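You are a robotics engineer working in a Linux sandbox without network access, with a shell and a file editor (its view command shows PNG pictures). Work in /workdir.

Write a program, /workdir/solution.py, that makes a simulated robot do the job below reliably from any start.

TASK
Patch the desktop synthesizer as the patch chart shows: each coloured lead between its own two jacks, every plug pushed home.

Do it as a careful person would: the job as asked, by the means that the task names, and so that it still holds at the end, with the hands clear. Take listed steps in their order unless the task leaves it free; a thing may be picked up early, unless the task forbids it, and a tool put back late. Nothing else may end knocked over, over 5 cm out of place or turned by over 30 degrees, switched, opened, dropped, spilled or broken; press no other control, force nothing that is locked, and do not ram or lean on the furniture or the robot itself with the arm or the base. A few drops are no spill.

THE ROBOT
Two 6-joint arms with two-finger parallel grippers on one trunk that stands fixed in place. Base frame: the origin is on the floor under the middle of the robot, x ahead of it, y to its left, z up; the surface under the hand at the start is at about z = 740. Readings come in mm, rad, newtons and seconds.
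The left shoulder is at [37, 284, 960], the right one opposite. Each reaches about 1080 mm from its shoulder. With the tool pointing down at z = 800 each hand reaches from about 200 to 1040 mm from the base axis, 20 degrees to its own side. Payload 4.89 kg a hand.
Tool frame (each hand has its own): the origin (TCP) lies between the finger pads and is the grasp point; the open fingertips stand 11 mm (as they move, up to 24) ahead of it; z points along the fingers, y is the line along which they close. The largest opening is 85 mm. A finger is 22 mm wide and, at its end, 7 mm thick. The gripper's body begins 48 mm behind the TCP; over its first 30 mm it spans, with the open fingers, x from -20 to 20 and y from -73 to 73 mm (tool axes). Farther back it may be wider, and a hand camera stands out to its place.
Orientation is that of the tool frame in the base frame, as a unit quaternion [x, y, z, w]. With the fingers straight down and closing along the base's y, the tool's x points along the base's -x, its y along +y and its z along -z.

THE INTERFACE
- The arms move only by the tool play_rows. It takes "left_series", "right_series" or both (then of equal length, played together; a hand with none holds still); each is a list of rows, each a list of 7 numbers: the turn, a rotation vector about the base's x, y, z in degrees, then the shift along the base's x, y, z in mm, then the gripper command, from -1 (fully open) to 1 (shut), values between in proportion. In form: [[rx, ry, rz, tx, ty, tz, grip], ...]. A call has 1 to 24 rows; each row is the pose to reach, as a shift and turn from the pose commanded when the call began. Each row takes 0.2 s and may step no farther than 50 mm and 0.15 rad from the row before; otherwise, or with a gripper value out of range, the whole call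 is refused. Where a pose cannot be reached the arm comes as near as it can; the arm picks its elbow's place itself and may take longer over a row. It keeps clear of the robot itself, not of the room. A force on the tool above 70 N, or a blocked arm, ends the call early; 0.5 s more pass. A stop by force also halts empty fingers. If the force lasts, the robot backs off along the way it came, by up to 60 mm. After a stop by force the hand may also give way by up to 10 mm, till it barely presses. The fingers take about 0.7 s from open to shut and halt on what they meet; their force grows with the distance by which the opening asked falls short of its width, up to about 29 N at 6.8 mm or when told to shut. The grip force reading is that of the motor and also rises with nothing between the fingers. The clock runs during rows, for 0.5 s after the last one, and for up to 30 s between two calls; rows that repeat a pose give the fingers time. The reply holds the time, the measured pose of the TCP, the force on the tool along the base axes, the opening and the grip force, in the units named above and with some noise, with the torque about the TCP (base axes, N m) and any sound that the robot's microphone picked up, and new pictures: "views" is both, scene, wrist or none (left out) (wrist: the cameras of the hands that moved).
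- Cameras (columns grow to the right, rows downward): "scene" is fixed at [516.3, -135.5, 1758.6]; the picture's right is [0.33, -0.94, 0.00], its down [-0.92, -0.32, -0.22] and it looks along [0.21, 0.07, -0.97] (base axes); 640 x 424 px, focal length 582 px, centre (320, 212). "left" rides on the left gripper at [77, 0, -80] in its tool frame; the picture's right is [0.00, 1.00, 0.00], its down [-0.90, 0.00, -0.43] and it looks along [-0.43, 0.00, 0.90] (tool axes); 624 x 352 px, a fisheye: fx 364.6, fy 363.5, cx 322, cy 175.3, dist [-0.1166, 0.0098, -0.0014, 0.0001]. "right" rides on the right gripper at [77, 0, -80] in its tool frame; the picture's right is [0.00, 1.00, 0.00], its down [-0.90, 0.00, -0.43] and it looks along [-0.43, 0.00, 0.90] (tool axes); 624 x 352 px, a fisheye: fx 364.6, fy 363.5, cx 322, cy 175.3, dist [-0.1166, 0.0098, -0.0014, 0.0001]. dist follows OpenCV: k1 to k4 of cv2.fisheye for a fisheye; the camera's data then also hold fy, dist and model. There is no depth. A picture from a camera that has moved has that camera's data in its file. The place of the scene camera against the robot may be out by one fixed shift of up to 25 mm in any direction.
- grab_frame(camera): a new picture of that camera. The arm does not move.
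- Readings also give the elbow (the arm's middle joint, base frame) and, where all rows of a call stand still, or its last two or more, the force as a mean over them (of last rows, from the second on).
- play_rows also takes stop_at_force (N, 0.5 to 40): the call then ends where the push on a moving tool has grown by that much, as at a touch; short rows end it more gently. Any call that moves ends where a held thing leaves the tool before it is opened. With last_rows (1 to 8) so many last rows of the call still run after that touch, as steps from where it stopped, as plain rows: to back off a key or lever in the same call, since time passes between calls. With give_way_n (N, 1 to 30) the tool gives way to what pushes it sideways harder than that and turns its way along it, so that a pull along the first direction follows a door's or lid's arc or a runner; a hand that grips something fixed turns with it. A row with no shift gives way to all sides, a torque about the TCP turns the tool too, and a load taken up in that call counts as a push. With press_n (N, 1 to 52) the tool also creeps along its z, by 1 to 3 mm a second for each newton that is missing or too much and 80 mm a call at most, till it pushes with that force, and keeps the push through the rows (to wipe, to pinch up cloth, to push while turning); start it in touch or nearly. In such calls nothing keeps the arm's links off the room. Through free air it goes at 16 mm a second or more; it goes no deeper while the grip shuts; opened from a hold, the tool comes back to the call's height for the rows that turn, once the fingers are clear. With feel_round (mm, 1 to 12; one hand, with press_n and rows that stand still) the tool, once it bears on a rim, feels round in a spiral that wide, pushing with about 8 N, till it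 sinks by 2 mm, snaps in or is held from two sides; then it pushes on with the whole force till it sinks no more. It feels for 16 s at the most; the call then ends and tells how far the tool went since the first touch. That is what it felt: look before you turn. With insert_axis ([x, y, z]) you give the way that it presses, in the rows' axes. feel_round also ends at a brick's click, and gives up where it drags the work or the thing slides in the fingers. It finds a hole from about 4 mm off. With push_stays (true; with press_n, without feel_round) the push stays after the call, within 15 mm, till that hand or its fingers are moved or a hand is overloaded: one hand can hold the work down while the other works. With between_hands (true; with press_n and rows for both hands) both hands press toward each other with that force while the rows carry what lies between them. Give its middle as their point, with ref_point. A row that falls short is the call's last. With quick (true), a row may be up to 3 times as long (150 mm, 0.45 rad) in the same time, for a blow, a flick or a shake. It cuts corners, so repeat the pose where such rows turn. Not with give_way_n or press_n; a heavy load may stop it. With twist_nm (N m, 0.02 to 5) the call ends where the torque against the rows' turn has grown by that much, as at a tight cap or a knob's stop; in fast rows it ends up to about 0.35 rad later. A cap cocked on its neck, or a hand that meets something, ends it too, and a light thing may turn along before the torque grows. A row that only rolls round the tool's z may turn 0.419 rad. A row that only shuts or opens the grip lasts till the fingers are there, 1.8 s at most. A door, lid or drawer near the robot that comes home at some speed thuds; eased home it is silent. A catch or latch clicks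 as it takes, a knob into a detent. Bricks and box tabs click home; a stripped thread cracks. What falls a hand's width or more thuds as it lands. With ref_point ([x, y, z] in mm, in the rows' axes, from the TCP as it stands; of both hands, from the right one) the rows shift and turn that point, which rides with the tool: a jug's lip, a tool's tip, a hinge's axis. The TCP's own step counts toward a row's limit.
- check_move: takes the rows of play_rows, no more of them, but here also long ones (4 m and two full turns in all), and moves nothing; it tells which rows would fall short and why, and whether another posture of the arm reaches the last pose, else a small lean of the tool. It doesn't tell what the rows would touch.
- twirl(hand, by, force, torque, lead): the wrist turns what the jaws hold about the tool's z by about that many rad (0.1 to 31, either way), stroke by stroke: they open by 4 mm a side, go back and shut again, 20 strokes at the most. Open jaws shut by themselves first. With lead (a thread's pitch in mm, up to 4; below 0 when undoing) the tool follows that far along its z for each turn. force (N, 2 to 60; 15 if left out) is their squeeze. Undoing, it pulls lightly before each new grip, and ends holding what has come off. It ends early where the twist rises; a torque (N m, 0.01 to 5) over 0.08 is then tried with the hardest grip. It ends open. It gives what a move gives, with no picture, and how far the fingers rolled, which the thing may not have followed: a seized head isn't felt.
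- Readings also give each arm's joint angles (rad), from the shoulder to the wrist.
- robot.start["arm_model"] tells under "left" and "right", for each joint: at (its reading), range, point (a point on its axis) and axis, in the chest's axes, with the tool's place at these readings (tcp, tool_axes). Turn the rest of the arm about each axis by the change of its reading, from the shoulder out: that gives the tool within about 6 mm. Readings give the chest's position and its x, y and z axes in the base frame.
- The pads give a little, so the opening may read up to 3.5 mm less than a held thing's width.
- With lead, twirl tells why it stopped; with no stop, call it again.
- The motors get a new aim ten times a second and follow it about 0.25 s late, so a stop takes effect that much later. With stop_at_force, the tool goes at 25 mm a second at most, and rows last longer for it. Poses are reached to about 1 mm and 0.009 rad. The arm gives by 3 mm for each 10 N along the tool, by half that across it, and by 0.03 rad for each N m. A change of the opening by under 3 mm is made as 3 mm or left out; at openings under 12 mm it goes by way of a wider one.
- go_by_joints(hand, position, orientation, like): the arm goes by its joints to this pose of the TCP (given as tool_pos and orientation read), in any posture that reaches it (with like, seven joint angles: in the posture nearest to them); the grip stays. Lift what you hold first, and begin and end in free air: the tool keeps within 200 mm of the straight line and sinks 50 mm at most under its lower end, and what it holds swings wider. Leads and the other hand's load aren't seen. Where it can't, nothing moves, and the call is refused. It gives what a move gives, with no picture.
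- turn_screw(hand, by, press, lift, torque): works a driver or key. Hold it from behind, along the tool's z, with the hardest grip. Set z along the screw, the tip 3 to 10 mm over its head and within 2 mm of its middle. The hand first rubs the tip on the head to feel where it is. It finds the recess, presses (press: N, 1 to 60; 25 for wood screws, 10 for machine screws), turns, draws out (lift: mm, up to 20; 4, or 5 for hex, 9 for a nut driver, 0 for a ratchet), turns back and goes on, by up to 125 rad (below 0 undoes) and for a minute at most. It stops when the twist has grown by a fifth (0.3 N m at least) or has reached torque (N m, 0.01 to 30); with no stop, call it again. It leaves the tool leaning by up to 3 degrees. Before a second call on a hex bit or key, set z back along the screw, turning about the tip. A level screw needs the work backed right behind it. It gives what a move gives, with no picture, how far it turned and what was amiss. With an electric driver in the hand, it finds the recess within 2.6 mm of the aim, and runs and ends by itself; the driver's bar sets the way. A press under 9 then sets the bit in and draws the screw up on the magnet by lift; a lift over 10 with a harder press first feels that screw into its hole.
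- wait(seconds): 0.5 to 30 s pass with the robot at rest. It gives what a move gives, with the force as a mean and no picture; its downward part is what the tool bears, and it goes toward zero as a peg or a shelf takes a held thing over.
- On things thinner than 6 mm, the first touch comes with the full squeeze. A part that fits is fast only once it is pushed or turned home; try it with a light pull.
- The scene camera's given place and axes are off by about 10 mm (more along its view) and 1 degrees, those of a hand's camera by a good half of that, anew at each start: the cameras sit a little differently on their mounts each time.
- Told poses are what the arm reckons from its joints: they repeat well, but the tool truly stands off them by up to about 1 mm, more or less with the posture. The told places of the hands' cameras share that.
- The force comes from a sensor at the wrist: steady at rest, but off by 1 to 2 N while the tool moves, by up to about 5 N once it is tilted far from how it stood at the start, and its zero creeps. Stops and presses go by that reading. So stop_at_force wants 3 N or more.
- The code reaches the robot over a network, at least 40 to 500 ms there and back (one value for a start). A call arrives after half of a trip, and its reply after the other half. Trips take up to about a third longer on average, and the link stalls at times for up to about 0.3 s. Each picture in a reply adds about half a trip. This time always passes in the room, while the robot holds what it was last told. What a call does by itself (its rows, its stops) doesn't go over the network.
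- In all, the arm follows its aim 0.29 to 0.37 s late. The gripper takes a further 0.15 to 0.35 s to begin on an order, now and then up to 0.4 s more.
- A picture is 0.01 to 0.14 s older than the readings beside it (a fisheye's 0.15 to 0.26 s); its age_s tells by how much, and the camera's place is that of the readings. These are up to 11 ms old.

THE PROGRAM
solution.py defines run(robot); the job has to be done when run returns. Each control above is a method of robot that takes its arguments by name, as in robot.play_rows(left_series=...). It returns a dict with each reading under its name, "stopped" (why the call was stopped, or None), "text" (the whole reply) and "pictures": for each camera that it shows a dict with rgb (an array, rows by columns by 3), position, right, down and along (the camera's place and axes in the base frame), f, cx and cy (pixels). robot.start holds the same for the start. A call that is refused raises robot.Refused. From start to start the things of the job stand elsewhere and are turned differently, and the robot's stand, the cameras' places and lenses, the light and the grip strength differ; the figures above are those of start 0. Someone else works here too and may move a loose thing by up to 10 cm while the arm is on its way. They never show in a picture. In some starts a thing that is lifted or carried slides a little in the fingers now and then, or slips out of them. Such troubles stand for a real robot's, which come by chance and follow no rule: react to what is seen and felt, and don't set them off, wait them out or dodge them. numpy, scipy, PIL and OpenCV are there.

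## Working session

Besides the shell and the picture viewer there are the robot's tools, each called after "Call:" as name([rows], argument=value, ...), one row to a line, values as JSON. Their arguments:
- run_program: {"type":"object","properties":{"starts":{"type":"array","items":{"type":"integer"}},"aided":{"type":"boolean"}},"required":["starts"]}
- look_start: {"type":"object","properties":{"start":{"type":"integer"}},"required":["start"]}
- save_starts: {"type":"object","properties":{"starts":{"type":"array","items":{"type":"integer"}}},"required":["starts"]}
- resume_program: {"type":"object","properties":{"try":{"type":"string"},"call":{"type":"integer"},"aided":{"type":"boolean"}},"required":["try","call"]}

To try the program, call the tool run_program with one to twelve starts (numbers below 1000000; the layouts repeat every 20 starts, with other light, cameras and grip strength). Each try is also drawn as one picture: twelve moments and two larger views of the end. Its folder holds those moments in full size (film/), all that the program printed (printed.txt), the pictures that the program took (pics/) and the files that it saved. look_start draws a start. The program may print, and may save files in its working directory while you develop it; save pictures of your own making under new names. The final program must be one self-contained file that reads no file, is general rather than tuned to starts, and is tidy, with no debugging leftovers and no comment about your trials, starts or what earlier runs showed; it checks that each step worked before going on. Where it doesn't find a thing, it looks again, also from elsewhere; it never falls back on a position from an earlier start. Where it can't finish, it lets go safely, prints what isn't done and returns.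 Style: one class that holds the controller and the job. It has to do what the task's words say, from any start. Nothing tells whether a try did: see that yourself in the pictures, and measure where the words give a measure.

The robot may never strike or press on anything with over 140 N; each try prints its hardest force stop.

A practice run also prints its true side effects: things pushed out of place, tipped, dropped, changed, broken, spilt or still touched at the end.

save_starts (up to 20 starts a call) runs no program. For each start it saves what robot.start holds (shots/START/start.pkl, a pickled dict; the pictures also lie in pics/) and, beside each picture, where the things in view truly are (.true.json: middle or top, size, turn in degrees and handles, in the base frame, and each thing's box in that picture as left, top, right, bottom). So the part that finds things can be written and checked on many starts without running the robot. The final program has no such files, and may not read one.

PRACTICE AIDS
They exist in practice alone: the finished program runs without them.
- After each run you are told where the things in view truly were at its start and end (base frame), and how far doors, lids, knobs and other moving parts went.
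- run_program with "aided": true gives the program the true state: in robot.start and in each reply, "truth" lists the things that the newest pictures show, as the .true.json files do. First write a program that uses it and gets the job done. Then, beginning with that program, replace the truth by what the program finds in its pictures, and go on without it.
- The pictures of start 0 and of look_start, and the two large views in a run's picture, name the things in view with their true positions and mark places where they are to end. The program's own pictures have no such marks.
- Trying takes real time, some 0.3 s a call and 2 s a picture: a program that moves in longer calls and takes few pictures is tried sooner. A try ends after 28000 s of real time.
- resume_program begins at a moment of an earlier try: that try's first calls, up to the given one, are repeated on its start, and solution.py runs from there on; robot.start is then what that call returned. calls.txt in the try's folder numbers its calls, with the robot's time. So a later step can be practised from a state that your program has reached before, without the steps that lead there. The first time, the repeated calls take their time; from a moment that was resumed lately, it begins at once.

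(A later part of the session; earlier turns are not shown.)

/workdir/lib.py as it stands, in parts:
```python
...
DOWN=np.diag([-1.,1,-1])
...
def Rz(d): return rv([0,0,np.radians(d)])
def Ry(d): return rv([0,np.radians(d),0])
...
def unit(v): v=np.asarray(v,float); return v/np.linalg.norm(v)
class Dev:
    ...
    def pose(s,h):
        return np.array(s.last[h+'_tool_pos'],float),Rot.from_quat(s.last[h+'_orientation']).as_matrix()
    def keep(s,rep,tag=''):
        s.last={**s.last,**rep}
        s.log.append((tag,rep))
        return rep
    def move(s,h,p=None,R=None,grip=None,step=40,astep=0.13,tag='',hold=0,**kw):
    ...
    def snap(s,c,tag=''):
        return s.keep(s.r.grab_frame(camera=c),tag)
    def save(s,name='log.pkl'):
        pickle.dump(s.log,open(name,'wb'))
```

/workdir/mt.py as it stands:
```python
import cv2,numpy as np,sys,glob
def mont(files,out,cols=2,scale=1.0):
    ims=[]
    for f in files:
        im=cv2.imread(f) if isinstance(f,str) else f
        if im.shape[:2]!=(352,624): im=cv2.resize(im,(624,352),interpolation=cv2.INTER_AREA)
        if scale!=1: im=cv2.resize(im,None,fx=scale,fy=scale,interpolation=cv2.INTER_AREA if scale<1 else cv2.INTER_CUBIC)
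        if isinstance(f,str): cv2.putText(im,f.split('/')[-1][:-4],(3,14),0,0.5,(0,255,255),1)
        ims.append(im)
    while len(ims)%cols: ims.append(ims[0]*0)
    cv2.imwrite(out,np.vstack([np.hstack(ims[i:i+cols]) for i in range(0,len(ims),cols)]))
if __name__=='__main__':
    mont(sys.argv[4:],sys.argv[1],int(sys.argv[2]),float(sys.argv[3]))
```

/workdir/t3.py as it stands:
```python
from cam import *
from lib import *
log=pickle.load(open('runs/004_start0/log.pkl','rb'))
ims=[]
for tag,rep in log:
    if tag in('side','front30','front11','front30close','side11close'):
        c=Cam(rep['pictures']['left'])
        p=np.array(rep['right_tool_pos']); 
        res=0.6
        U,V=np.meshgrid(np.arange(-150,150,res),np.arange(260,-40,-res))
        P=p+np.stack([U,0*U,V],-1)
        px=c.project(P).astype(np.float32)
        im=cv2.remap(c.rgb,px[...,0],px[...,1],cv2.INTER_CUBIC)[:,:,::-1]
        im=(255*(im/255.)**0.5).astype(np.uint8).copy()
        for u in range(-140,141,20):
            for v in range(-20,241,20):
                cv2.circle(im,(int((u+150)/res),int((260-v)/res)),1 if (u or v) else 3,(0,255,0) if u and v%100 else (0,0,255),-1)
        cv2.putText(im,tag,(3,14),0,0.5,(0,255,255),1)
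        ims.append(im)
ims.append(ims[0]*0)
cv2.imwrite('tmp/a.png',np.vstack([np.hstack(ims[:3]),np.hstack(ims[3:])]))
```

View /workdir/tmp/a.png

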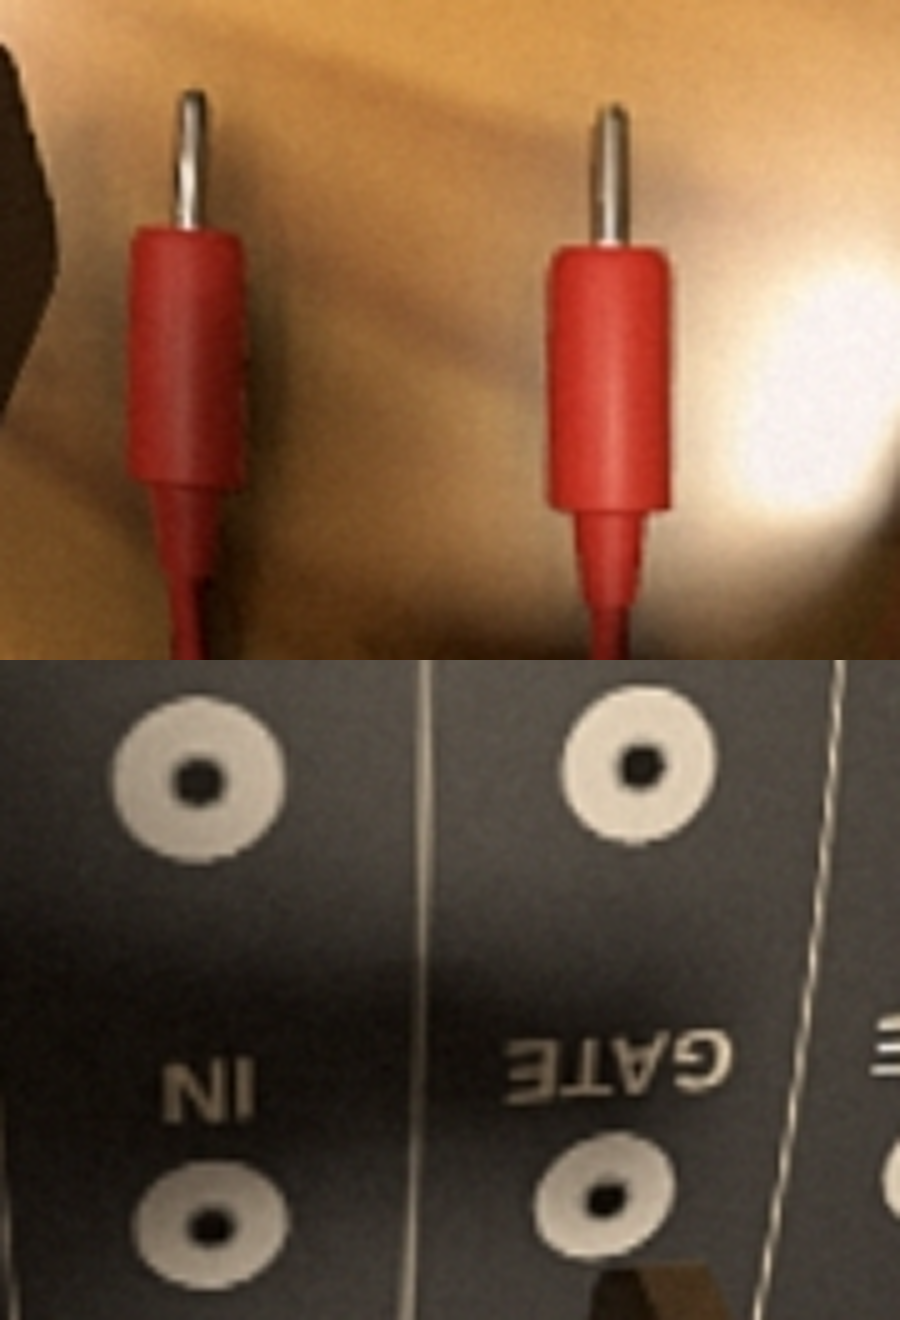

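View /workdir/runs/004_start0/film.png

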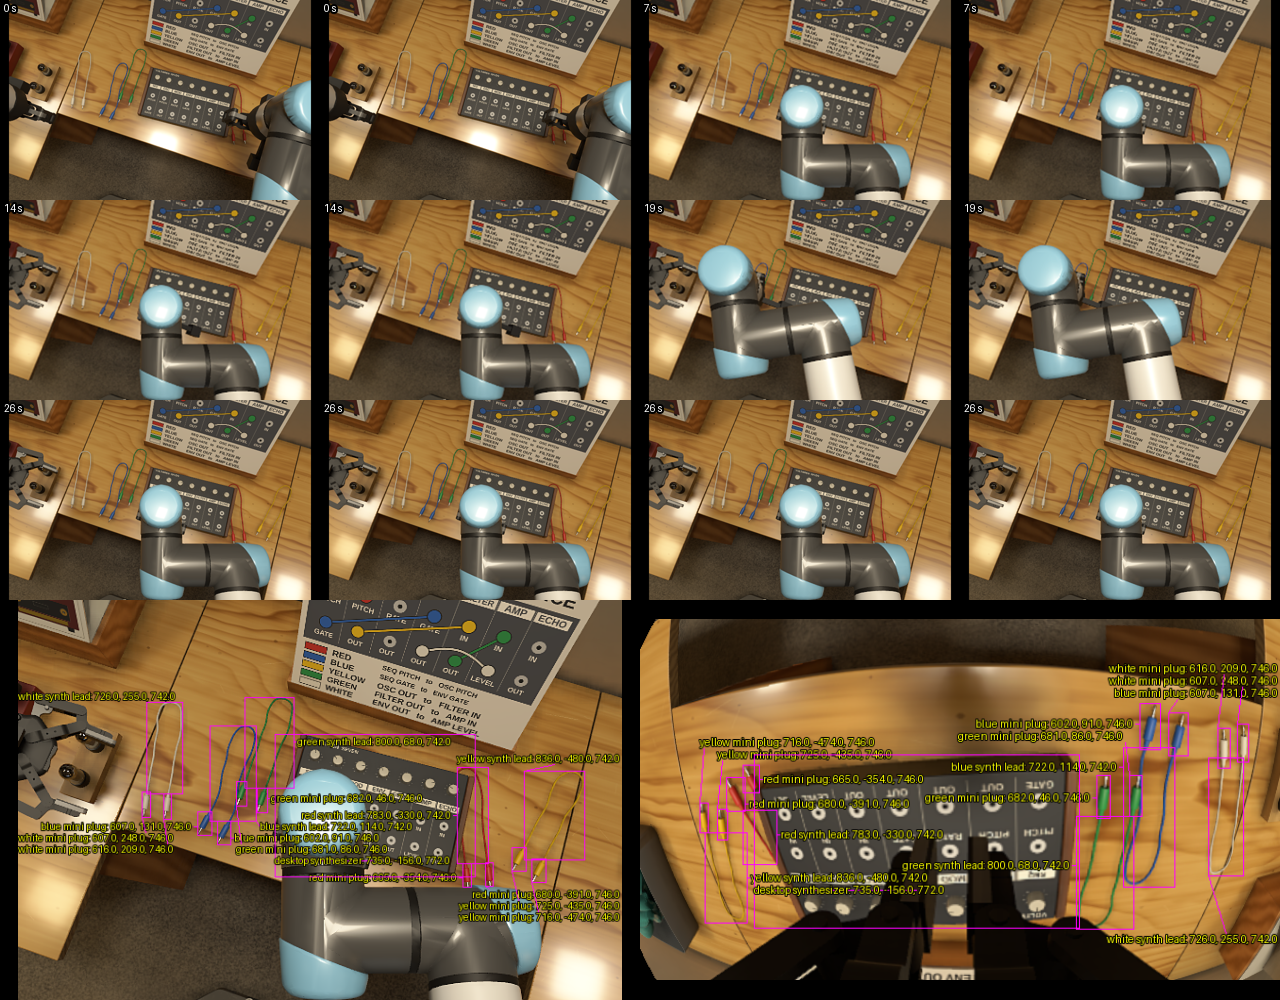

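```bash
cd /workdir; sed -i "s/^for tag,rep in log:/last={}\nfor tag,rep in log:\n    if tag=='front11': print(rep.keys(),rep['text'])\n    last={**last,**rep}; rep=last/" t3.py; python3 t3.py
```

```text
dict_keys(['stopped', 'text', 'taken', 'pictures']) taken
```

View /workdir/tmp/a.png

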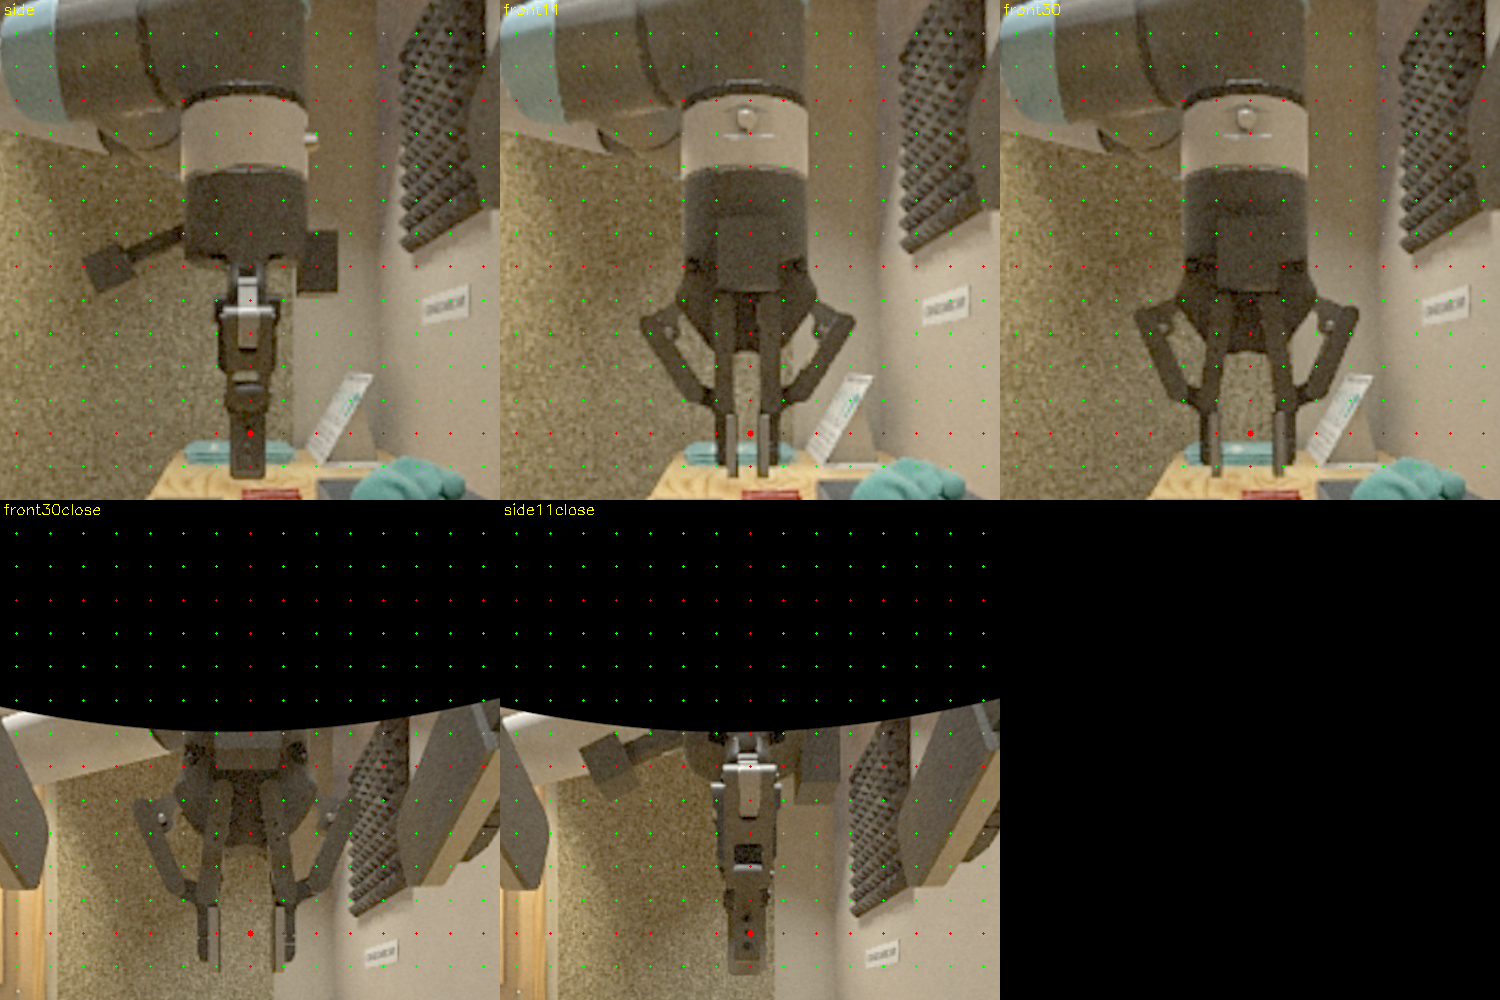

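```bash
cd /workdir; cat >> lib.py <<'E'
def G(w): return 1-2*w/85
def grasp_R(d,alpha):
    a=np.radians(alpha); d=unit(d); dn=np.array([0,0,-1.]); dn=unit(dn-d*(dn@d))
    z=np.cos(a)*dn+np.sin(a)*d; x=np.cos(a)*d-np.sin(a)*dn
    return np.array([x,np.cross(z,x),z]).T
def insert_R(yaw,alpha):
    return Rz(yaw)@Ry(-(90-alpha))@DOWN
def look_R(fwd,up=(0,0,1)):
    a=unit(fwd); dwn=-np.array(up,float); dwn=unit(dwn-a*(a@dwn))
    Ct=np.array([[0,1,0],[-0.9026,0,-0.4305],[-0.4305,0,0.9026]]).T
    return np.array([np.cross(dwn,a),dwn,a]).T@Ct.T
def plugs(rep):
    for t in rep.get('truth',[]):
        if 'plug' in t['name'] or 'synthesizer' in t['name']: print('   ',t['name'],t['centre'],t['yaw'],t['tilt'])
def jack(c,r): return np.array([722.9,-157.4,790.1])+Rz(3.55)@[-48*r,-(c-3)*42,0]
E
cat > solution.py <<'E'
import sys,os
sys.path.insert(0,'/workdir')
from lib import *
def run(robot):
    d=Dev(robot)
    d.move('left',[500,330,1080],Rz(-90)@DOWN,tag='park')
    R=look_R([0,-1,-0.55])
    d.move('left',np.array([700,230,1000])-R@[77,0,-80],R,tag='obs')
    al=45; c=np.array([680,-391,746.]); dr=Rz(111+90)@[1,0,0]
    Rg=grasp_R(dr,al); A=c+dr*(10-17.5)+[0,0,-5]
    p=A-Rg@[-11,0,24.3]
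    d.move('right',p+[0,0,100],Rg,grip=G(28),tag='above')
    d.move('right',p+[0,0,8],Rg,tag='near',views='wrist',hold=2)
    d.move('right',p+[0,0,-6],Rg,tag='touch',stop_at_force=4,step=2)
    print('want',p)
    d.move('right',p,Rg,tag='at')
    r=d.move('right',grip=1,tag='shut',views='wrist',hold=2)
    d.move('right',p+[0,0,80],tag='lift',views='both',hold=2)
    Ri=insert_R(3.5,al)
    tip=Rg.T@(c+dr*24-p); print('tip',tip)
    r=d.move('right',[660,-330,900],Ri,tag='turn',views='both',hold=2); plugs(r)
    d.snap('left')
    J=jack(1,0)
    r=d.move('right',J+[0,0,50]-Ri@tip,Ri,tag='over',views='both',hold=2); plugs(r)
    r=d.move('right',J+[0,0,4]-Ri@tip,Ri,tag='hover',views='both',hold=2); plugs(r)
    d.snap('left')
    r=d.move('right',J+[0,0,-17]-Ri@tip,Ri,tag='push',views='both',step=1,stop_at_force=8); plugs(r)
    print(r['text'])
    d.snap('left')
    d.save()
E
```

```text
(no output)
```

Call:
run_program(starts=[0], aided=true)

```text
start 0: the program ran to its end; ended at 35 s after 16 calls; force stops 0; side effects: synth red lead b is still touched; picture: runs/005_start0/film.png
truly, at the start (base frame, mm): red synth lead middle [783.0, -330.0, 742.0]; red mini plug middle [665.0, -354.0, 746.0], turned 111.0 degrees; red mini plug middle [680.0, -391.0, 746.0], turned 111.0 degrees; blue synth lead middle [722.0, 114.0, 742.0]; blue mini plug middle [607.0, 131.0, 746.0], turned 82.0 degrees; blue mini plug middle [602.0, 91.0, 746.0], turned 82.0 degrees; yellow synth lead middle [836.0, -480.0, 742.0]; yellow mini plug middle [725.0, -435.0, 746.0], turned 77.0 degrees; yellow mini plug middle [716.0, -474.0, 746.0], turned 77.0 degrees; green synth lead middle [800.0, 68.0, 742.0]; green mini plug middle [681.0, 86.0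, 746.0], turned 91.0 degrees; green mini plug middle [682.0, 46.0, 746.0], turned 91.0 degrees; white synth lead middle [726.0, 255.0, 742.0]; white mini plug middle [607.0, 248.0, 746.0], turned 103.0 degrees; white mini plug middle [616.0, 209.0, 746.0], turned 103.0 degrees; valve middle [611.0, 370.0, 791.0], turned -90.0 degrees
truly, at the end (base frame, mm): red synth lead middle [720.0, -203.0, 815.0]; red mini plug middle [721.0, -378.0, 755.0], turned 139.0 degrees; red mini plug middle [717.0, -73.0, 805.0], turned 96.0 degrees; blue synth lead middle [722.0, 114.0, 742.0]; blue mini plug middle [607.0, 131.0, 746.0], turned 82.0 degrees; blue mini plug middle [602.0, 91.0, 746.0], turned 82.0 degrees; yellow synth lead middle [836.0, -480.0, 742.0]; yellow mini plug middle [725.0, -435.0, 746.0], turned 77.0 degrees; yellow mini plug middle [716.0, -474.0, 746.0], turned 77.0 degrees; green synth lead middle [800.0, 68.0, 742.0]; green mini plug middle [681.0, 86.0, 746.0], turned 91.0 degrees; green mini plug middle [682.0, 46.0, 746.0], turned 91.0 degrees; white synth lead middle [726.0, 255.0, 742.0]; white mini plug middle [607.0, 248.0, 746.0], turned 103.0 degrees; white mini plug middle [616.0, 209.0, 746.0], turned 103.0 degrees; desktop synthesizer middle [735.0, -156.0, 772.0], turned -86.0 degrees
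 0.08 -0.05] F [-3.2, -2.9, -3.4] open 11.5 28.7 q [0.386, 0.737, 0.0, 1.868, 3.36, 1.799, 0.237]
    red mini plug [721.0, -378.0, 755.0] 134.0 53
    red mini plug [717.0, -74.0, 817.0] 95.0 1
    blue mini plug [607.0, 131.0, 746.0] 82.0 90
    blue mini plug [602.0, 91.0, 746.0] 82.0 90
    yellow mini plug [725.0, -435.0, 746.0] 77.0 90
    yellow mini plug [716.0, -474.0, 746.0] 77.0 90
    green mini plug [681.0, 86.0, 746.0] 91.0 90
    green mini plug [682.0, 46.0, 746.0] 91.0 90
    white mini plug [607.0, 248.0, 746.0] 103.0 90
    white mini plug [616.0, 209.0, 746.0] 103.0 90
    desktop synthesizer [735.0, -156.0, 772.0] -86.0 0
STOPPED push stopped in row 17 (right hand): the force on the tool changed by as much as was asked; the commanded pose now lies on the row's line, as far along as the tool got
push right t 34.6 pos [698.  -74.5 823.2] err [0.2 0.3 9.2] [-0.07  0.08 -0.05] F [-2.6, -2.8, -2.6] open 11.5 28.2 q [0.387, 0.763, 0.0, 1.864, 3.382, 1.801, 0.237]
    red mini plug [721.0, -378.0, 755.0] 139.0 53
    red mini plug [717.0, -73.0, 805.0] 96.0 1
    blue mini plug [607.0, 131.0, 746.0] 82.0 90
    blue mini plug [602.0, 91.0, 746.0] 82.0 90
    yellow mini plug [725.0, -435.0, 746.0] 77.0 90
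    yellow mini plug [716.0, -474.0, 746.0] 77.0 90
    green mini plug [681.0, 86.0, 746.0] 91.0 90
    green mini plug [682.0, 46.0, 746.0] 91.0 90
    white mini plug [607.0, 248.0, 746.0] 103.0 90
    white mini plug [616.0, 209.0, 746.0] 103.0 90
    desktop synthesizer [735.0, -156.0, 772.0] -86.0 0
clock: 34.6
left_tool_pos: [700.3, 154.5, 918.1]
left_orientation: [-0.51, 0.515, -0.486, -0.487]
left_contact_force: [-0.1, 2.2, -2.1]
left_ft_torque: [-0.24, 0.01, 0.14]
left_opening: 85.1
left_grip_force: 0.0
left_joint angles: [-0.173, 0.756, 0.0, 1.482, 0.955, 0.187, 0.279]
left_elbow: [348.2, 463.1, 1268.8]
right_tool_pos: [698.0, -74.5, 823.2]
right_orientation: [-0.028, 0.924, 0.011, 0.382]
right_contact_force: [-2.6, -2.8, -2.6]
right_ft_torque: [0.29, -0.59, 0.2]
right_opening: 11.5
right_grip_force: 28.2
right_joint angles: [0.387, 0.763, 0.0, 1.864, 3.382, 1.801, 0.237]
right_elbow: [328.8, -303.1, 1267.1]
right joints allow a turn about the tool's z of: [2.793, -3.142]
chest position: [-0.0, -0.1, 960.0]
chest axes: [[1.0, 0.0, 0.0], [0.0, 1.0, 0.0], [0.0, 0.0, 1.0]]
stopped in row 17 (right hand): the force on the tool changed by as much as was asked; the commanded pose now lies on the row's line, as far along as the tool got
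```

```bash
cd /workdir; grep -v '^   ' runs/005_start0/printed.txt | head -18; grep 'red mini' runs/005_start0/printed.txt; ls runs/005_start0/pics/*.png | tail -n +4 | tr '\n' ' '; python3 mt.py tmp/a.png 3 0.9 $(ls runs/005_start0/pics/*.png | tail -n +4)
```

```text
park left t 3.4 pos [ 499.8  329.4 1080.4] err [-0.2 -0.6  0.4] [-0.32  0.16  0.08] F [-0.3, 0.1, 0.3] open 85.1 0.1 q [-0.103, -0.14, 0.0, 1.859, 1.717, 1.566, -1.672]
obs left t 10.1 pos [700.2 154.5 918. ] err [ 0.2 -0.1 -0.5] [-0.33 -0.22 -0.46] F [-0.2, 2.2, -2.2] open 85.1 0.0 q [-0.173, 0.757, 0.0, 1.478, 0.944, 0.188, 0.272]
above right t 12.3 pos [ 695.3 -385.   866.3] err [-0.5 -0.1  0.3] [ 0.22 -0.02 -0.02] F [2.5, 1.4, -0.2] open 28.5 0.1 q [-0.049, 0.927, 0.0, 0.93, 1.115, 1.857, -0.305]
near right t 14.2 pos [ 696.1 -385.3  773.9] err [ 0.3 -0.4 -0.1] [-0.31  0.04 -0.04] F [2.1, 1.2, -0.3] open 28.5 0.2 q [-0.047, 1.023, 0.0, 0.993, 1.274, 1.862, -0.297]
STOPPED touch stopped in row 4 (right hand): the force on the tool changed by as much as was asked; the commanded pose now lies on the row's line, as far along as the tool got
touch right t 15.9 pos [ 696.1 -385.3  769.4] err [ 0.3 -0.4  9.4] [-0.27  0.05  0.06] F [2.2, 1.0, -1.0] open 28.5 0.1 q [-0.047, 1.028, 0.0, 0.995, 1.281, 1.861, -0.298]
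want [ 695.78172917 -384.94196176  765.96086938]
at right t 16.9 pos [ 696.  -384.7  768.1] err [0.2 0.2 2.1] [ 0.8  -0.02 -0.12] F [1.8, -1.6, 4.7] open 28.5 0.1 q [-0.051, 1.028, 0.0, 0.997, 1.286, 1.85, -0.312]
shut right t 18.8 pos [ 696.  -385.   765.8] err [ 0.  -0.3 -2.3] [-0.73 -0.03  0.04] F [2.3, 1.3, 0.0] open 11.5 28.6 q [-0.049, 1.033, 0.0, 0.997, 1.288, 1.857, -0.302]
lift right t 20.7 pos [ 696.  -384.7  845.9] err [ 0.2  0.2 -0.1] [0. 0. 0.] F [1.9, 1.2, -0.9] open 11.5 28.6 q [-0.047, 0.946, 0.0, 0.948, 1.152, 1.857, -0.302]
tip [1.48093975e+01 3.05493373e-14 4.30383297e+01]
turn right t 24.7 pos [ 659.9 -330.2  900.2] err [-0.1 -0.2  0.2] [-0.01 -0.18 -0.16] F [-3.0, -2.6, -3.4] open 11.5 28.6 q [-0.129, 0.405, 0.0, 2.271, 3.456, 1.436, -0.134]
over right t 27.9 pos [697.1 -74.2 881. ] err [-0.7  0.6 -0. ] [0.02 0.03 0.35] F [-3.4, -3.3, -3.2] open 11.5 28.8 q [0.386, 0.642, 0.0, 1.869, 3.271, 1.794, 0.229]
hover right t 29.8 pos [697.8 -75.2 835. ] err [ 0.  -0.4 -0. ] [-0.07  0.08 -0.05] F [-3.2, -2.9, -3.4] open 11.5 28.7 q [0.386, 0.737, 0.0, 1.868, 3.36, 1.799, 0.237]
STOPPED push stopped in row 17 (right hand): the force on the tool changed by as much as was asked; the commanded pose now lies on the row's line, as far along as the tool got
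push right t 34.6 pos [698.  -74.5 823.2] err [0.2 0.3 9.2] [-0.07  0.08 -0.05] F [-2.6, -2.8, -2.6] open 11.5 28.2 q [0.387, 0.763, 0.0, 1.864, 3.382, 1.801, 0.237]
clock: 34.6
left_tool_pos: [700.3, 154.5, 918.1]
    red mini plug [660.0, -347.0, 748.0] 58.0 74
    red mini plug [679.0, -329.0, 882.0] 95.0 0
    red mini plug [718.0, -376.0, 754.0] -172.0 56
    red mini plug [716.0, -73.0, 863.0] 96.0 1
    red mini plug [721.0, -378.0, 755.0] 134.0 53
    red mini plug [717.0, -74.0, 817.0] 95.0 1
    red mini plug [721.0, -378.0, 755.0] 139.0 53
    red mini plug [717.0, -73.0, 805.0] 96.0 1
runs/005_start0/pics/006_right.png runs/005_start0/pics/010_right.png runs/005_start0/pics/011_right.png runs/005_start0/pics/011_scene.png runs/005_start0/pics/012_right.png runs/005_start0/pics/012_scene.png runs/005_start0/pics/013_left.png runs/005_start0/pics/014_right.png runs/005_start0/pics/014_scene.png runs/005_start0/pics/015_right.png runs/005_start0/pics/015_scene.png runs/005_start0/pics/016_left.png runs/005_start0/pics/017_right.png runs/005_start0/pics/017_scene.png runs/005_start0/pics/018_left.png 
```

View /workdir/tmp/a.png

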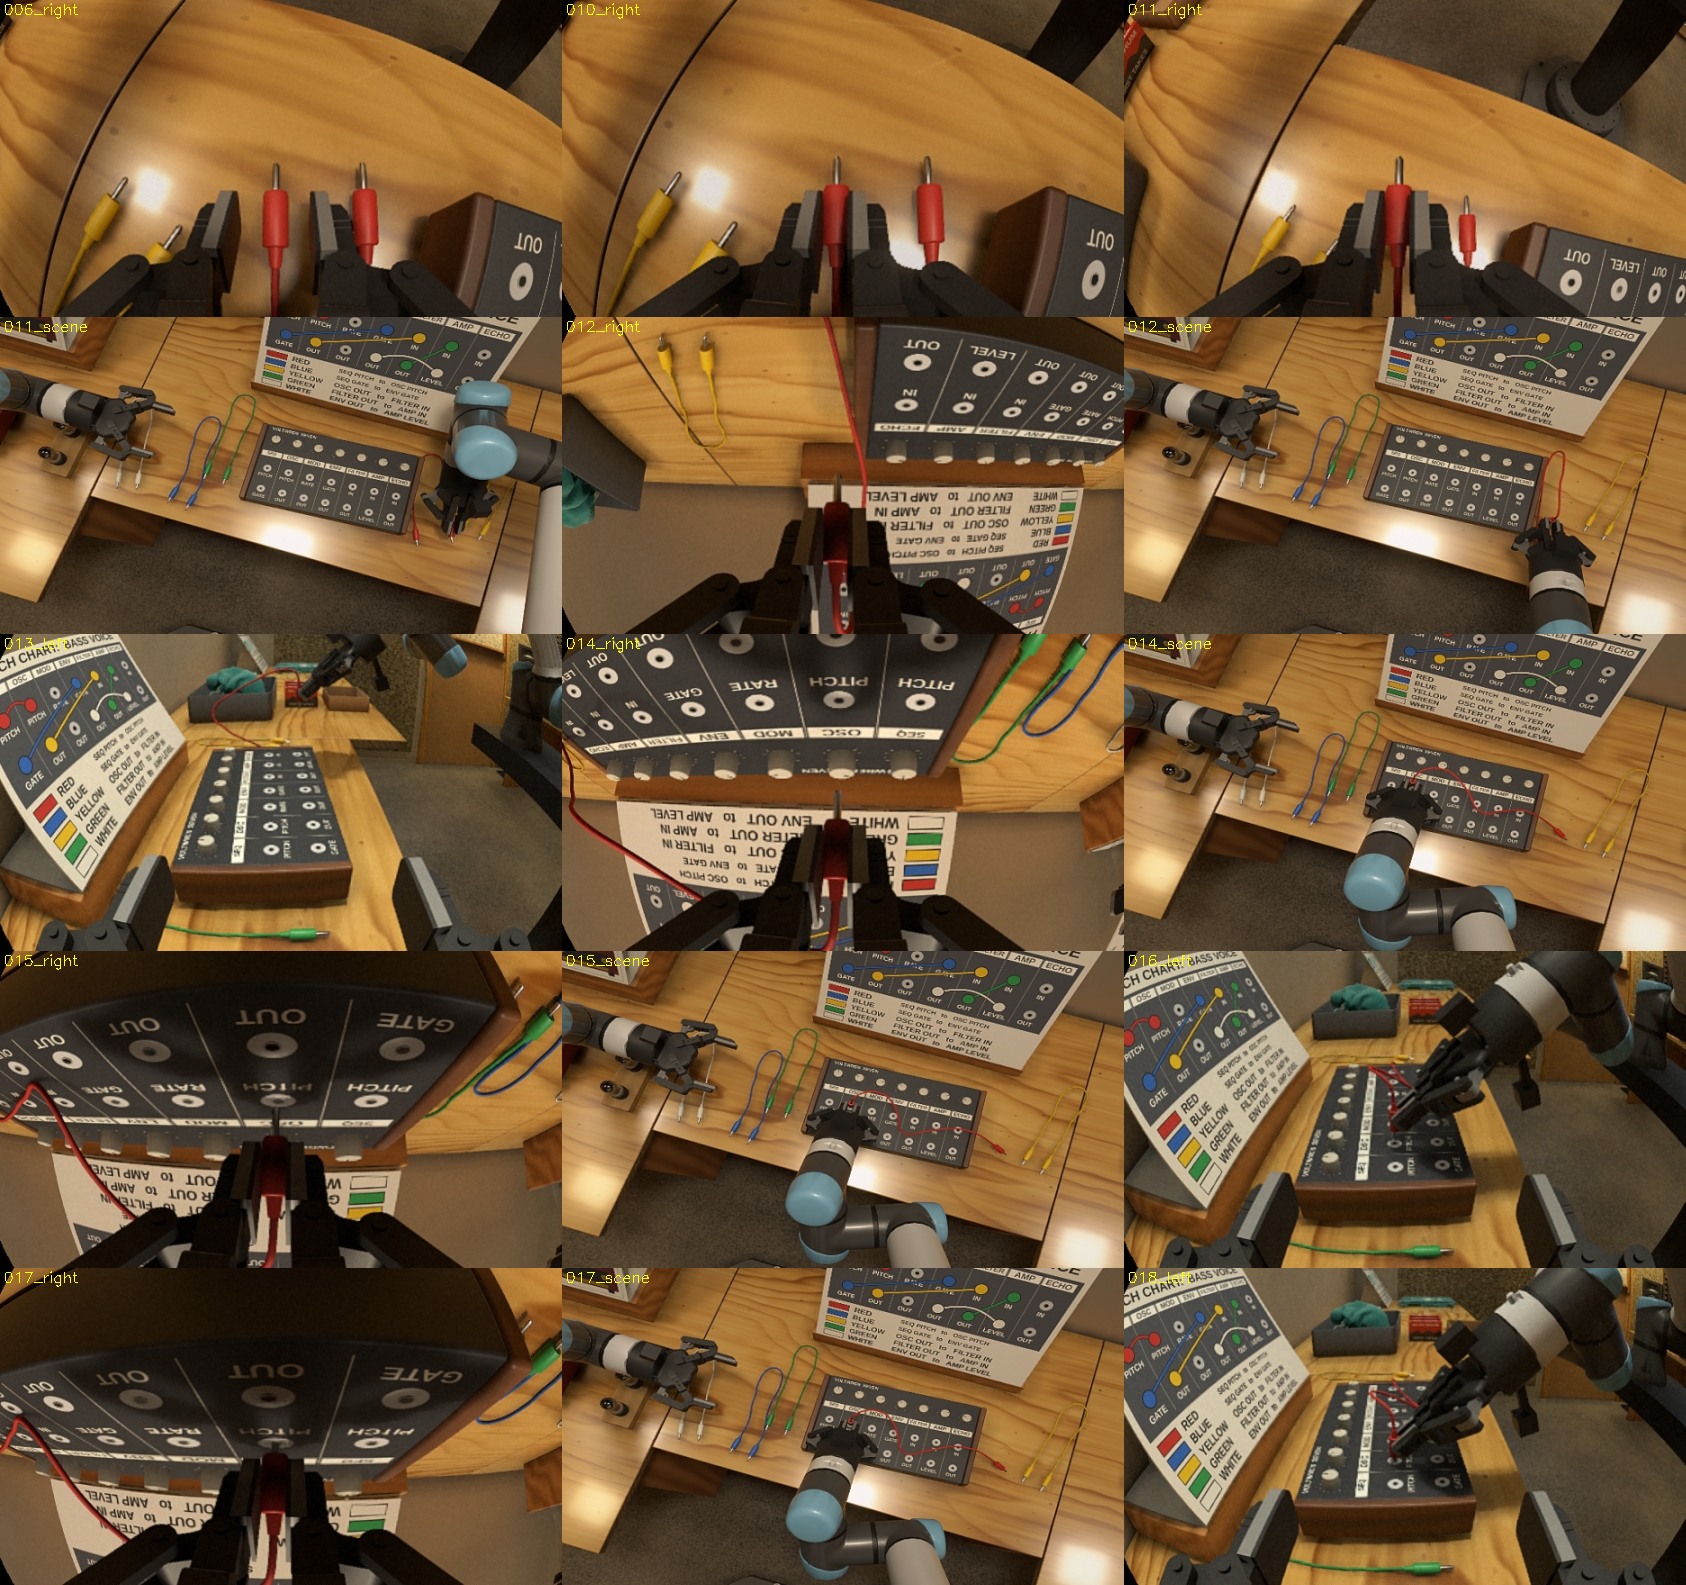

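```bash
cd /workdir; cat runs/005_start0/calls.txt | tail -5; cat > solution.py <<'E'
import sys,os,time
sys.path.insert(0,'/workdir')
from lib import *
def run(robot):
    d=Dev(robot); d.grip['right']=1; d.grip['left']=-1
    print(robot.start.keys())
    def row(dz,n=1,g=1,**k):
        t=time.time()
        r=d.keep(robot.play_rows(right_series=[[0,0,0,0,0,dz,g]]*n,**k))
        print(dz,r['right_tool_pos'],r['right_contact_force'],r.get('right_mean force'),r['right_ft_torque'],r['right_opening'],r['stopped'],[l for l in r['text'].split('\n') if 'sound' in l or 'click' in l or 'hear' in l],round(time.time()-t,1))
        return r
    row(0,3)
    for i in range(14):
        r=row(-1,3)
        if r['right_contact_force'][2]>22: break
    print(r['text'])
    r=row(0,1,views='both'); plugs(r); d.snap('left')
    for i in range(14):
        r=row(1,3)
    r=row(0,1,views='both'); plugs(r)
    r=row(0,5,press_n=20,insert_axis=[0,0,-1]); print(r['text'])
    r=row(0,15,press_n=20,insert_axis=[0,0,-1],views='both'); print(r['text']); plugs(r)
    r=row(0,2,g=G(24),views='both'); plugs(r)
    d.grip['right']=G(24)
    p,R=d.pose('right')
    r=d.move('right',p-R[:,2]*80,views='both'); plugs(r); d.snap('left')
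    d.save()
E
```

```text
12 27.9 s play_rows
13 29.8 s play_rows
14 30.3 s grab_frame
15 34.6 s play_rows
16 35.1 s grab_frame
```

Call:
resume_program(try="005_start0", call=15, aided=true)

```text
start 0: the program ran to its end; ended at 89 s after 37 calls; force stops 0; side effects: none; picture: runs/006_start0/film.png
truly, at the start (base frame, mm): red synth lead middle [783.0, -330.0, 742.0]; red mini plug middle [665.0, -354.0, 746.0], turned 111.0 degrees; red mini plug middle [680.0, -391.0, 746.0], turned 111.0 degrees; blue synth lead middle [722.0, 114.0, 742.0]; blue mini plug middle [607.0, 131.0, 746.0], turned 82.0 degrees; blue mini plug middle [602.0, 91.0, 746.0], turned 82.0 degrees; yellow synth lead middle [836.0, -480.0, 742.0]; yellow mini plug middle [725.0, -435.0, 746.0], turned 77.0 degrees; yellow mini plug middle [716.0, -474.0, 746.0], turned 77.0 degrees; green synth lead middle [800.0, 68.0, 742.0]; green mini plug middle [681.0, 86.0, 746.0], turned 91.0 degrees; green mini plug middle [682.0, 46.0, 746.0], turned 91.0 degrees; white synth lead middle [726.0, 255.0, 742.0]; white mini plug middle [607.0, 248.0, 746.0], turned 103.0 degrees; white mini plug middle [616.0, 209.0, 746.0], turned 103.0 degrees; valve middle [611.0, 370.0, 791.0], turned -90.0 degrees
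truly, at the end (base frame, mm): red synth lead middle [720.0, -203.0, 813.0]; red mini plug middle [722.0, -378.0, 755.0], turned 143.0 degrees; red mini plug middle [718.0, -73.0, 800.0], turned 98.0 degrees; blue synth lead middle [722.0, 114.0, 742.0]; blue mini plug middle [607.0, 131.0, 746.0], turned 82.0 degrees; blue mini plug middle [602.0, 91.0, 746.0], turned 82.0 degrees; yellow synth lead middle [836.0, -480.0, 742.0]; yellow mini plug middle [725.0, -435.0, 746.0], turned 77.0 degrees; yellow mini plug middle [716.0, -474.0, 746.0], turned 77.0 degrees; green synth lead middle [800.0, 68.0, 742.0]; green mini plug middle [681.0, 86.0, 746.0], turned 91.0 degrees; green mini plug middle [682.0, 46.0, 746.0], turned 91.0 degrees; white synth lead middle [726.0, 255.0, 742.0]; white mini plug middle [607.0, 248.0, 746.0], turned 103.0 degrees; white mini plug middle [616.0, 209.0, 746.0], turned 103.0 degrees; desktop synthesizer middle [735.0, -156.0, 772.0], turned -86.0 degrees
 0.187, 0.279]
left_elbow: [348.0, 463.3, 1268.9]
right_tool_pos: [698.2, -74.1, 815.2]
right_orientation: [-0.026, 0.919, 0.012, 0.394]
right_contact_force: [-5.9, -4.5, 19.8]
right_mean force: [-5.68, -4.67, 19.47]
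right_ft_torque: [0.21, -1.06, 0.15]
right_opening: 11.5
right_grip_force: 28.5
right_joint angles: [0.391, 0.792, 0.0, 1.862, 3.437, 1.808, 0.236]
right_elbow: [337.1, -298.0, 1258.1]
right joints allow a turn about the tool's z of: [2.793, -3.142]
chest position: [-0.5, -0.1, 960.0]
chest axes: [[1.0, 0.0, 0.0006], [0.0, 1.0, 0.0], [-0.0006, 0.0, 1.0]]
    red mini plug [722.0, -378.0, 755.0] 143.0 53
    red mini plug [718.0, -73.0, 800.0] 98.0 0
    blue mini plug [607.0, 131.0, 746.0] 82.0 90
    blue mini plug [602.0, 91.0, 746.0] 82.0 90
    yellow mini plug [725.0, -435.0, 746.0] 77.0 90
    yellow mini plug [716.0, -474.0, 746.0] 77.0 90
    green mini plug [681.0, 86.0, 746.0] 91.0 90
    green mini plug [682.0, 46.0, 746.0] 91.0 90
    white mini plug [607.0, 248.0, 746.0] 103.0 90
    white mini plug [616.0, 209.0, 746.0] 103.0 90
    desktop synthesizer [735.0, -156.0, 772.0] -86.0 0
0 [698.2, -74.2, 815.2] [-3.5, -3.1, -3.4] [-3.36, -2.87, -3.1] [0.28, -0.7, 0.18] 24.3 None [] 4.3
    red mini plug [722.0, -378.0, 755.0] 143.0 53
    red mini plug [718.0, -73.0, 800.0] 98.0 0
    blue mini plug [607.0, 131.0, 746.0] 82.0 90
    blue mini plug [602.0, 91.0, 746.0] 82.0 90
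    yellow mini plug [725.0, -435.0, 746.0] 77.0 90
    yellow mini plug [716.0, -474.0, 746.0] 77.0 90
    green mini plug [681.0, 86.0, 746.0] 91.0 90
    green mini plug [682.0, 46.0, 746.0] 91.0 90
    white mini plug [607.0, 248.0, 746.0] 103.0 90
    white mini plug [616.0, 209.0, 746.0] 103.0 90
    desktop synthesizer [735.0, -156.0, 772.0] -86.0 0
 right t 88.5 pos [640.4 -78.6 857.8] err [  0.   -1.  -12.6] [-0.04  1.49  0.  ] F [-3.1, -2.6, -3.7] open 24.3 0.1 q [0.422, 0.623, 0.0, 2.018, 3.391, 1.824, 0.267]
    red mini plug [722.0, -378.0, 755.0] 143.0 53
    red mini plug [718.0, -73.0, 800.0] 98.0 0
    blue mini plug [607.0, 131.0, 746.0] 82.0 90
    blue mini plug [602.0, 91.0, 746.0] 82.0 90
    yellow mini plug [725.0, -435.0, 746.0] 77.0 90
    yellow mini plug [716.0, -474.0, 746.0] 77.0 90
    green mini plug [681.0, 86.0, 746.0] 91.0 90
    green mini plug [682.0, 46.0, 746.0] 91.0 90
    white mini plug [607.0, 248.0, 746.0] 103.0 90
    white mini plug [616.0, 209.0, 746.0] 103.0 90
    desktop synthesizer [735.0, -156.0, 772.0] -86.0 0
```

```bash
cd /workdir; d=$(ls -d runs/* | tail -1); echo $d; grep -v -e '^   [ ]*[bygw]' -e '^left' -e '^chest' $d/printed.txt
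```

```text
runs/006_start0
dict_keys(['stopped', 'text', 'clock', 'left_tool_pos', 'left_orientation', 'left_contact_force', 'left_ft_torque', 'left_opening', 'left_grip_force', 'left_joint angles', 'left_elbow', 'right_tool_pos', 'right_orientation', 'right_contact_force', 'right_ft_torque', 'right_opening', 'right_grip_force', 'right_joint angles', 'right_elbow', "right joints allow a turn about the tool's z of", 'chest position', 'chest axes', 'stopped in row 17 (right hand)', 'truth', 'pictures', 'arm_model'])
0 [698.0, -74.4, 823.1] [-2.5, -3.0, -3.0] [-2.51, -2.92, -2.97] [0.29, -0.57, 0.2] 11.5 None [] 1.9
-1 [697.9, -74.4, 823.1] [-2.4, -3.1, -0.4] [-2.63, -3.07, -0.76] [0.29, -0.62, 0.19] 11.5 None [] 2.2
-1 [697.8, -74.4, 823.0] [-2.4, -3.2, 1.3] [-2.69, -3.2, 1.24] [0.28, -0.67, 0.19] 11.5 None [] 2.2
-1 [697.8, -74.4, 823.0] [-2.8, -3.5, 3.3] [-2.94, -3.37, 3.16] [0.28, -0.7, 0.18] 11.5 None [] 2.7
-1 [697.7, -74.4, 822.9] [-3.0, -3.7, 5.0] [-3.17, -3.55, 4.9] [0.28, -0.73, 0.2] 11.5 None [] 2.3
-1 [697.6, -74.4, 822.7] [-3.4, -3.7, 6.4] [-3.31, -3.67, 6.22] [0.26, -0.78, 0.18] 11.5 None [] 1.7
-1 [697.6, -74.4, 822.5] [-4.0, -3.7, 7.9] [-3.67, -3.77, 7.58] [0.25, -0.85, 0.16] 11.5 None [] 1.5
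-1 [697.6, -74.4, 822.5] [-3.6, -3.5, 7.9] [-3.63, -3.74, 7.92] [0.24, -0.82, 0.16] 11.5 None [] 1.8
-1 [697.7, -74.3, 822.0] [-3.8, -3.8, 9.8] [-3.67, -3.69, 9.89] [0.26, -0.87, 0.18] 11.5 None [] 2.6
-1 [698.2, -74.3, 821.1] [-4.2, -3.3, 10.6] [-4.21, -2.56, 10.92] [0.26, -0.94, 0.14] 11.5 None [] 1.7
-1 [698.2, -74.0, 817.4] [-3.2, -2.9, 5.5] [-3.23, -3.14, 6.22] [0.25, -0.83, 0.16] 11.5 None ['heard: snap'] 1.8
-1 [698.2, -74.1, 817.4] [-4.2, -1.7, 7.4] [-4.3, -1.64, 7.35] [0.32, -0.81, 0.21] 11.5 None [] 1.8
-1 [698.1, -74.0, 817.3] [-4.0, -3.6, 9.4] [-3.9, -3.64, 9.38] [0.26, -0.87, 0.16] 11.5 None [] 2.7
-1 [698.1, -74.0, 817.2] [-4.3, -2.1, 11.5] [-4.49, -1.99, 11.25] [0.32, -0.87, 0.21] 11.5 None [] 2.4
-1 [698.2, -73.9, 817.1] [-4.2, -3.8, 13.4] [-4.16, -3.84, 13.1] [0.26, -0.94, 0.15] 11.5 None [] 3.1
clock: 56.2
right_tool_pos: [698.2, -73.9, 817.1]
right_orientation: [-0.026, 0.92, 0.012, 0.39]
right_contact_force: [-4.2, -3.8, 13.4]
right_mean force: [-4.16, -3.84, 13.1]
right_ft_torque: [0.26, -0.94, 0.15]
right_opening: 11.5
right_grip_force: 28.7
right_joint angles: [0.389, 0.785, 0.0, 1.864, 3.424, 1.806, 0.236]
right_elbow: [336.1, -299.0, 1260.0]
right joints allow a turn about the tool's z of: [2.793, -3.142]
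0 [698.2, -73.9, 817.1] [-4.0, -3.7, 13.4] [-4.1, -3.85, 13.18] [0.25, -0.92, 0.14] 11.5 None [] 2.5
    red mini plug [721.0, -378.0, 755.0] 139.0 53
    red mini plug [718.0, -73.0, 800.0] 97.0 0
    desktop synthesizer [735.0, -156.0, 772.0] -86.0 0
1 [698.2, -74.0, 817.1] [-4.5, -1.8, 11.6] [-4.4, -2.02, 11.61] [0.3, -0.92, 0.19] 11.5 None [] 3.3
1 [698.3, -74.0, 817.2] [-4.2, -1.7, 9.5] [-4.25, -1.6, 9.67] [0.32, -0.9, 0.2] 11.5 None [] 2.1
1 [698.3, -73.9, 817.2] [-3.7, -3.4, 7.7] [-3.71, -3.48, 7.61] [0.27, -0.87, 0.16] 11.5 None [] 2.2
1 [698.4, -74.0, 817.3] [-3.9, -1.6, 5.2] [-4.07, -1.54, 5.58] [0.33, -0.85, 0.22] 11.5 None [] 2.6
1 [698.5, -73.9, 817.3] [-3.6, -3.3, 3.4] [-3.44, -3.12, 3.74] [0.28, -0.85, 0.18] 11.5 None [] 2.7
1 [698.5, -74.0, 817.3] [-3.7, -1.3, 1.6] [-3.69, -1.41, 1.71] [0.31, -0.77, 0.19] 11.5 None [] 2.3
1 [698.6, -73.9, 817.4] [-3.0, -2.9, -0.3] [-2.97, -2.81, -0.14] [0.29, -0.75, 0.17] 11.5 None [] 2.6
1 [698.7, -74.0, 817.5] [-3.3, -0.3, -2.1] [-3.32, -0.44, -2.23] [0.35, -0.69, 0.22] 11.5 None [] 2.1
1 [698.7, -73.9, 817.5] [-3.4, -2.2, -5.8] [-3.17, -1.78, -4.98] [0.29, -0.6, 0.18] 11.5 None [] 2.5
1 [698.7, -74.0, 817.6] [-2.1, -1.6, -9.8] [-1.51, -1.46, -9.25] [0.32, -0.62, 0.2] 11.5 None [] 2.6
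1 [698.7, -74.0, 818.8] [-5.0, -2.2, -11.3] [-4.52, -2.16, -11.16] [0.24, -0.47, 0.14] 11.5 None [] 2.5
1 [698.7, -74.2, 819.8] [-2.2, -0.9, -10.3] [-2.76, -1.01, -10.86] [0.25, -0.47, 0.11] 11.5 None [] 1.8
1 [698.9, -74.3, 820.4] [-5.1, -2.7, -11.4] [-4.56, -2.09, -11.14] [0.31, -0.47, 0.17] 11.5 None [] 2.1
1 [698.7, -74.4, 824.6] [-0.9, -1.7, -1.2] [-2.39, -2.09, -4.96] [0.31, -0.78, 0.15] 11.5 None [] 2.7
0 [698.7, -74.4, 824.5] [-0.9, -1.8, -0.9] [-0.89, -1.79, -0.91] [0.31, -0.8, 0.15] 11.5 None [] 2.8
    red mini plug [722.0, -378.0, 755.0] 143.0 53
    red mini plug [718.0, -73.0, 807.0] 97.0 1
    desktop synthesizer [735.0, -156.0, 772.0] -86.0 0
0 [698.3, -74.1, 815.3] [-5.3, -4.1, 16.3] [-3.8, -3.31, 10.3] [0.23, -1.03, 0.17] 11.5 None [] 4.8
clock: 80.9
right_tool_pos: [698.3, -74.1, 815.3]
right_orientation: [-0.026, 0.919, 0.012, 0.393]
right_contact_force: [-5.3, -4.1, 16.3]
right_mean force: [-3.8, -3.31, 10.3]
right_ft_torque: [0.23, -1.03, 0.17]
right_opening: 11.5
right_grip_force: 28.8
right_joint angles: [0.389, 0.792, 0.0, 1.862, 3.433, 1.808, 0.236]
right_elbow: [337.1, -299.1, 1258.9]
right joints allow a turn about the tool's z of: [2.793, -3.142]
0 [698.2, -74.1, 815.2] [-5.9, -4.5, 19.8] [-5.68, -4.67, 19.47] [0.21, -1.06, 0.15] 11.5 None [] 8.3
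clock: 84.7
right_tool_pos: [698.2, -74.1, 815.2]
right_orientation: [-0.026, 0.919, 0.012, 0.394]
right_contact_force: [-5.9, -4.5, 19.8]
right_mean force: [-5.68, -4.67, 19.47]
right_ft_torque: [0.21, -1.06, 0.15]
right_opening: 11.5
right_grip_force: 28.5
right_joint angles: [0.391, 0.792, 0.0, 1.862, 3.437, 1.808, 0.236]
right_elbow: [337.1, -298.0, 1258.1]
right joints allow a turn about the tool's z of: [2.793, -3.142]
    red mini plug [722.0, -378.0, 755.0] 143.0 53
    red mini plug [718.0, -73.0, 800.0] 98.0 0
    desktop synthesizer [735.0, -156.0, 772.0] -86.0 0
0 [698.2, -74.2, 815.2] [-3.5, -3.1, -3.4] [-3.36, -2.87, -3.1] [0.28, -0.7, 0.18] 24.3 None [] 4.3
    red mini plug [722.0, -378.0, 755.0] 143.0 53
    red mini plug [718.0, -73.0, 800.0] 98.0 0
    desktop synthesizer [735.0, -156.0, 772.0] -86.0 0
 right t 88.5 pos [640.4 -78.6 857.8] err [  0.   -1.  -12.6] [-0.04  1.49  0.  ] F [-3.1, -2.6, -3.7] open 24.3 0.1 q [0.422, 0.623, 0.0, 2.018, 3.391, 1.824, 0.267]
    red mini plug [722.0, -378.0, 755.0] 143.0 53
    red mini plug [718.0, -73.0, 800.0] 98.0 0
    desktop synthesizer [735.0, -156.0, 772.0] -86.0 0
```

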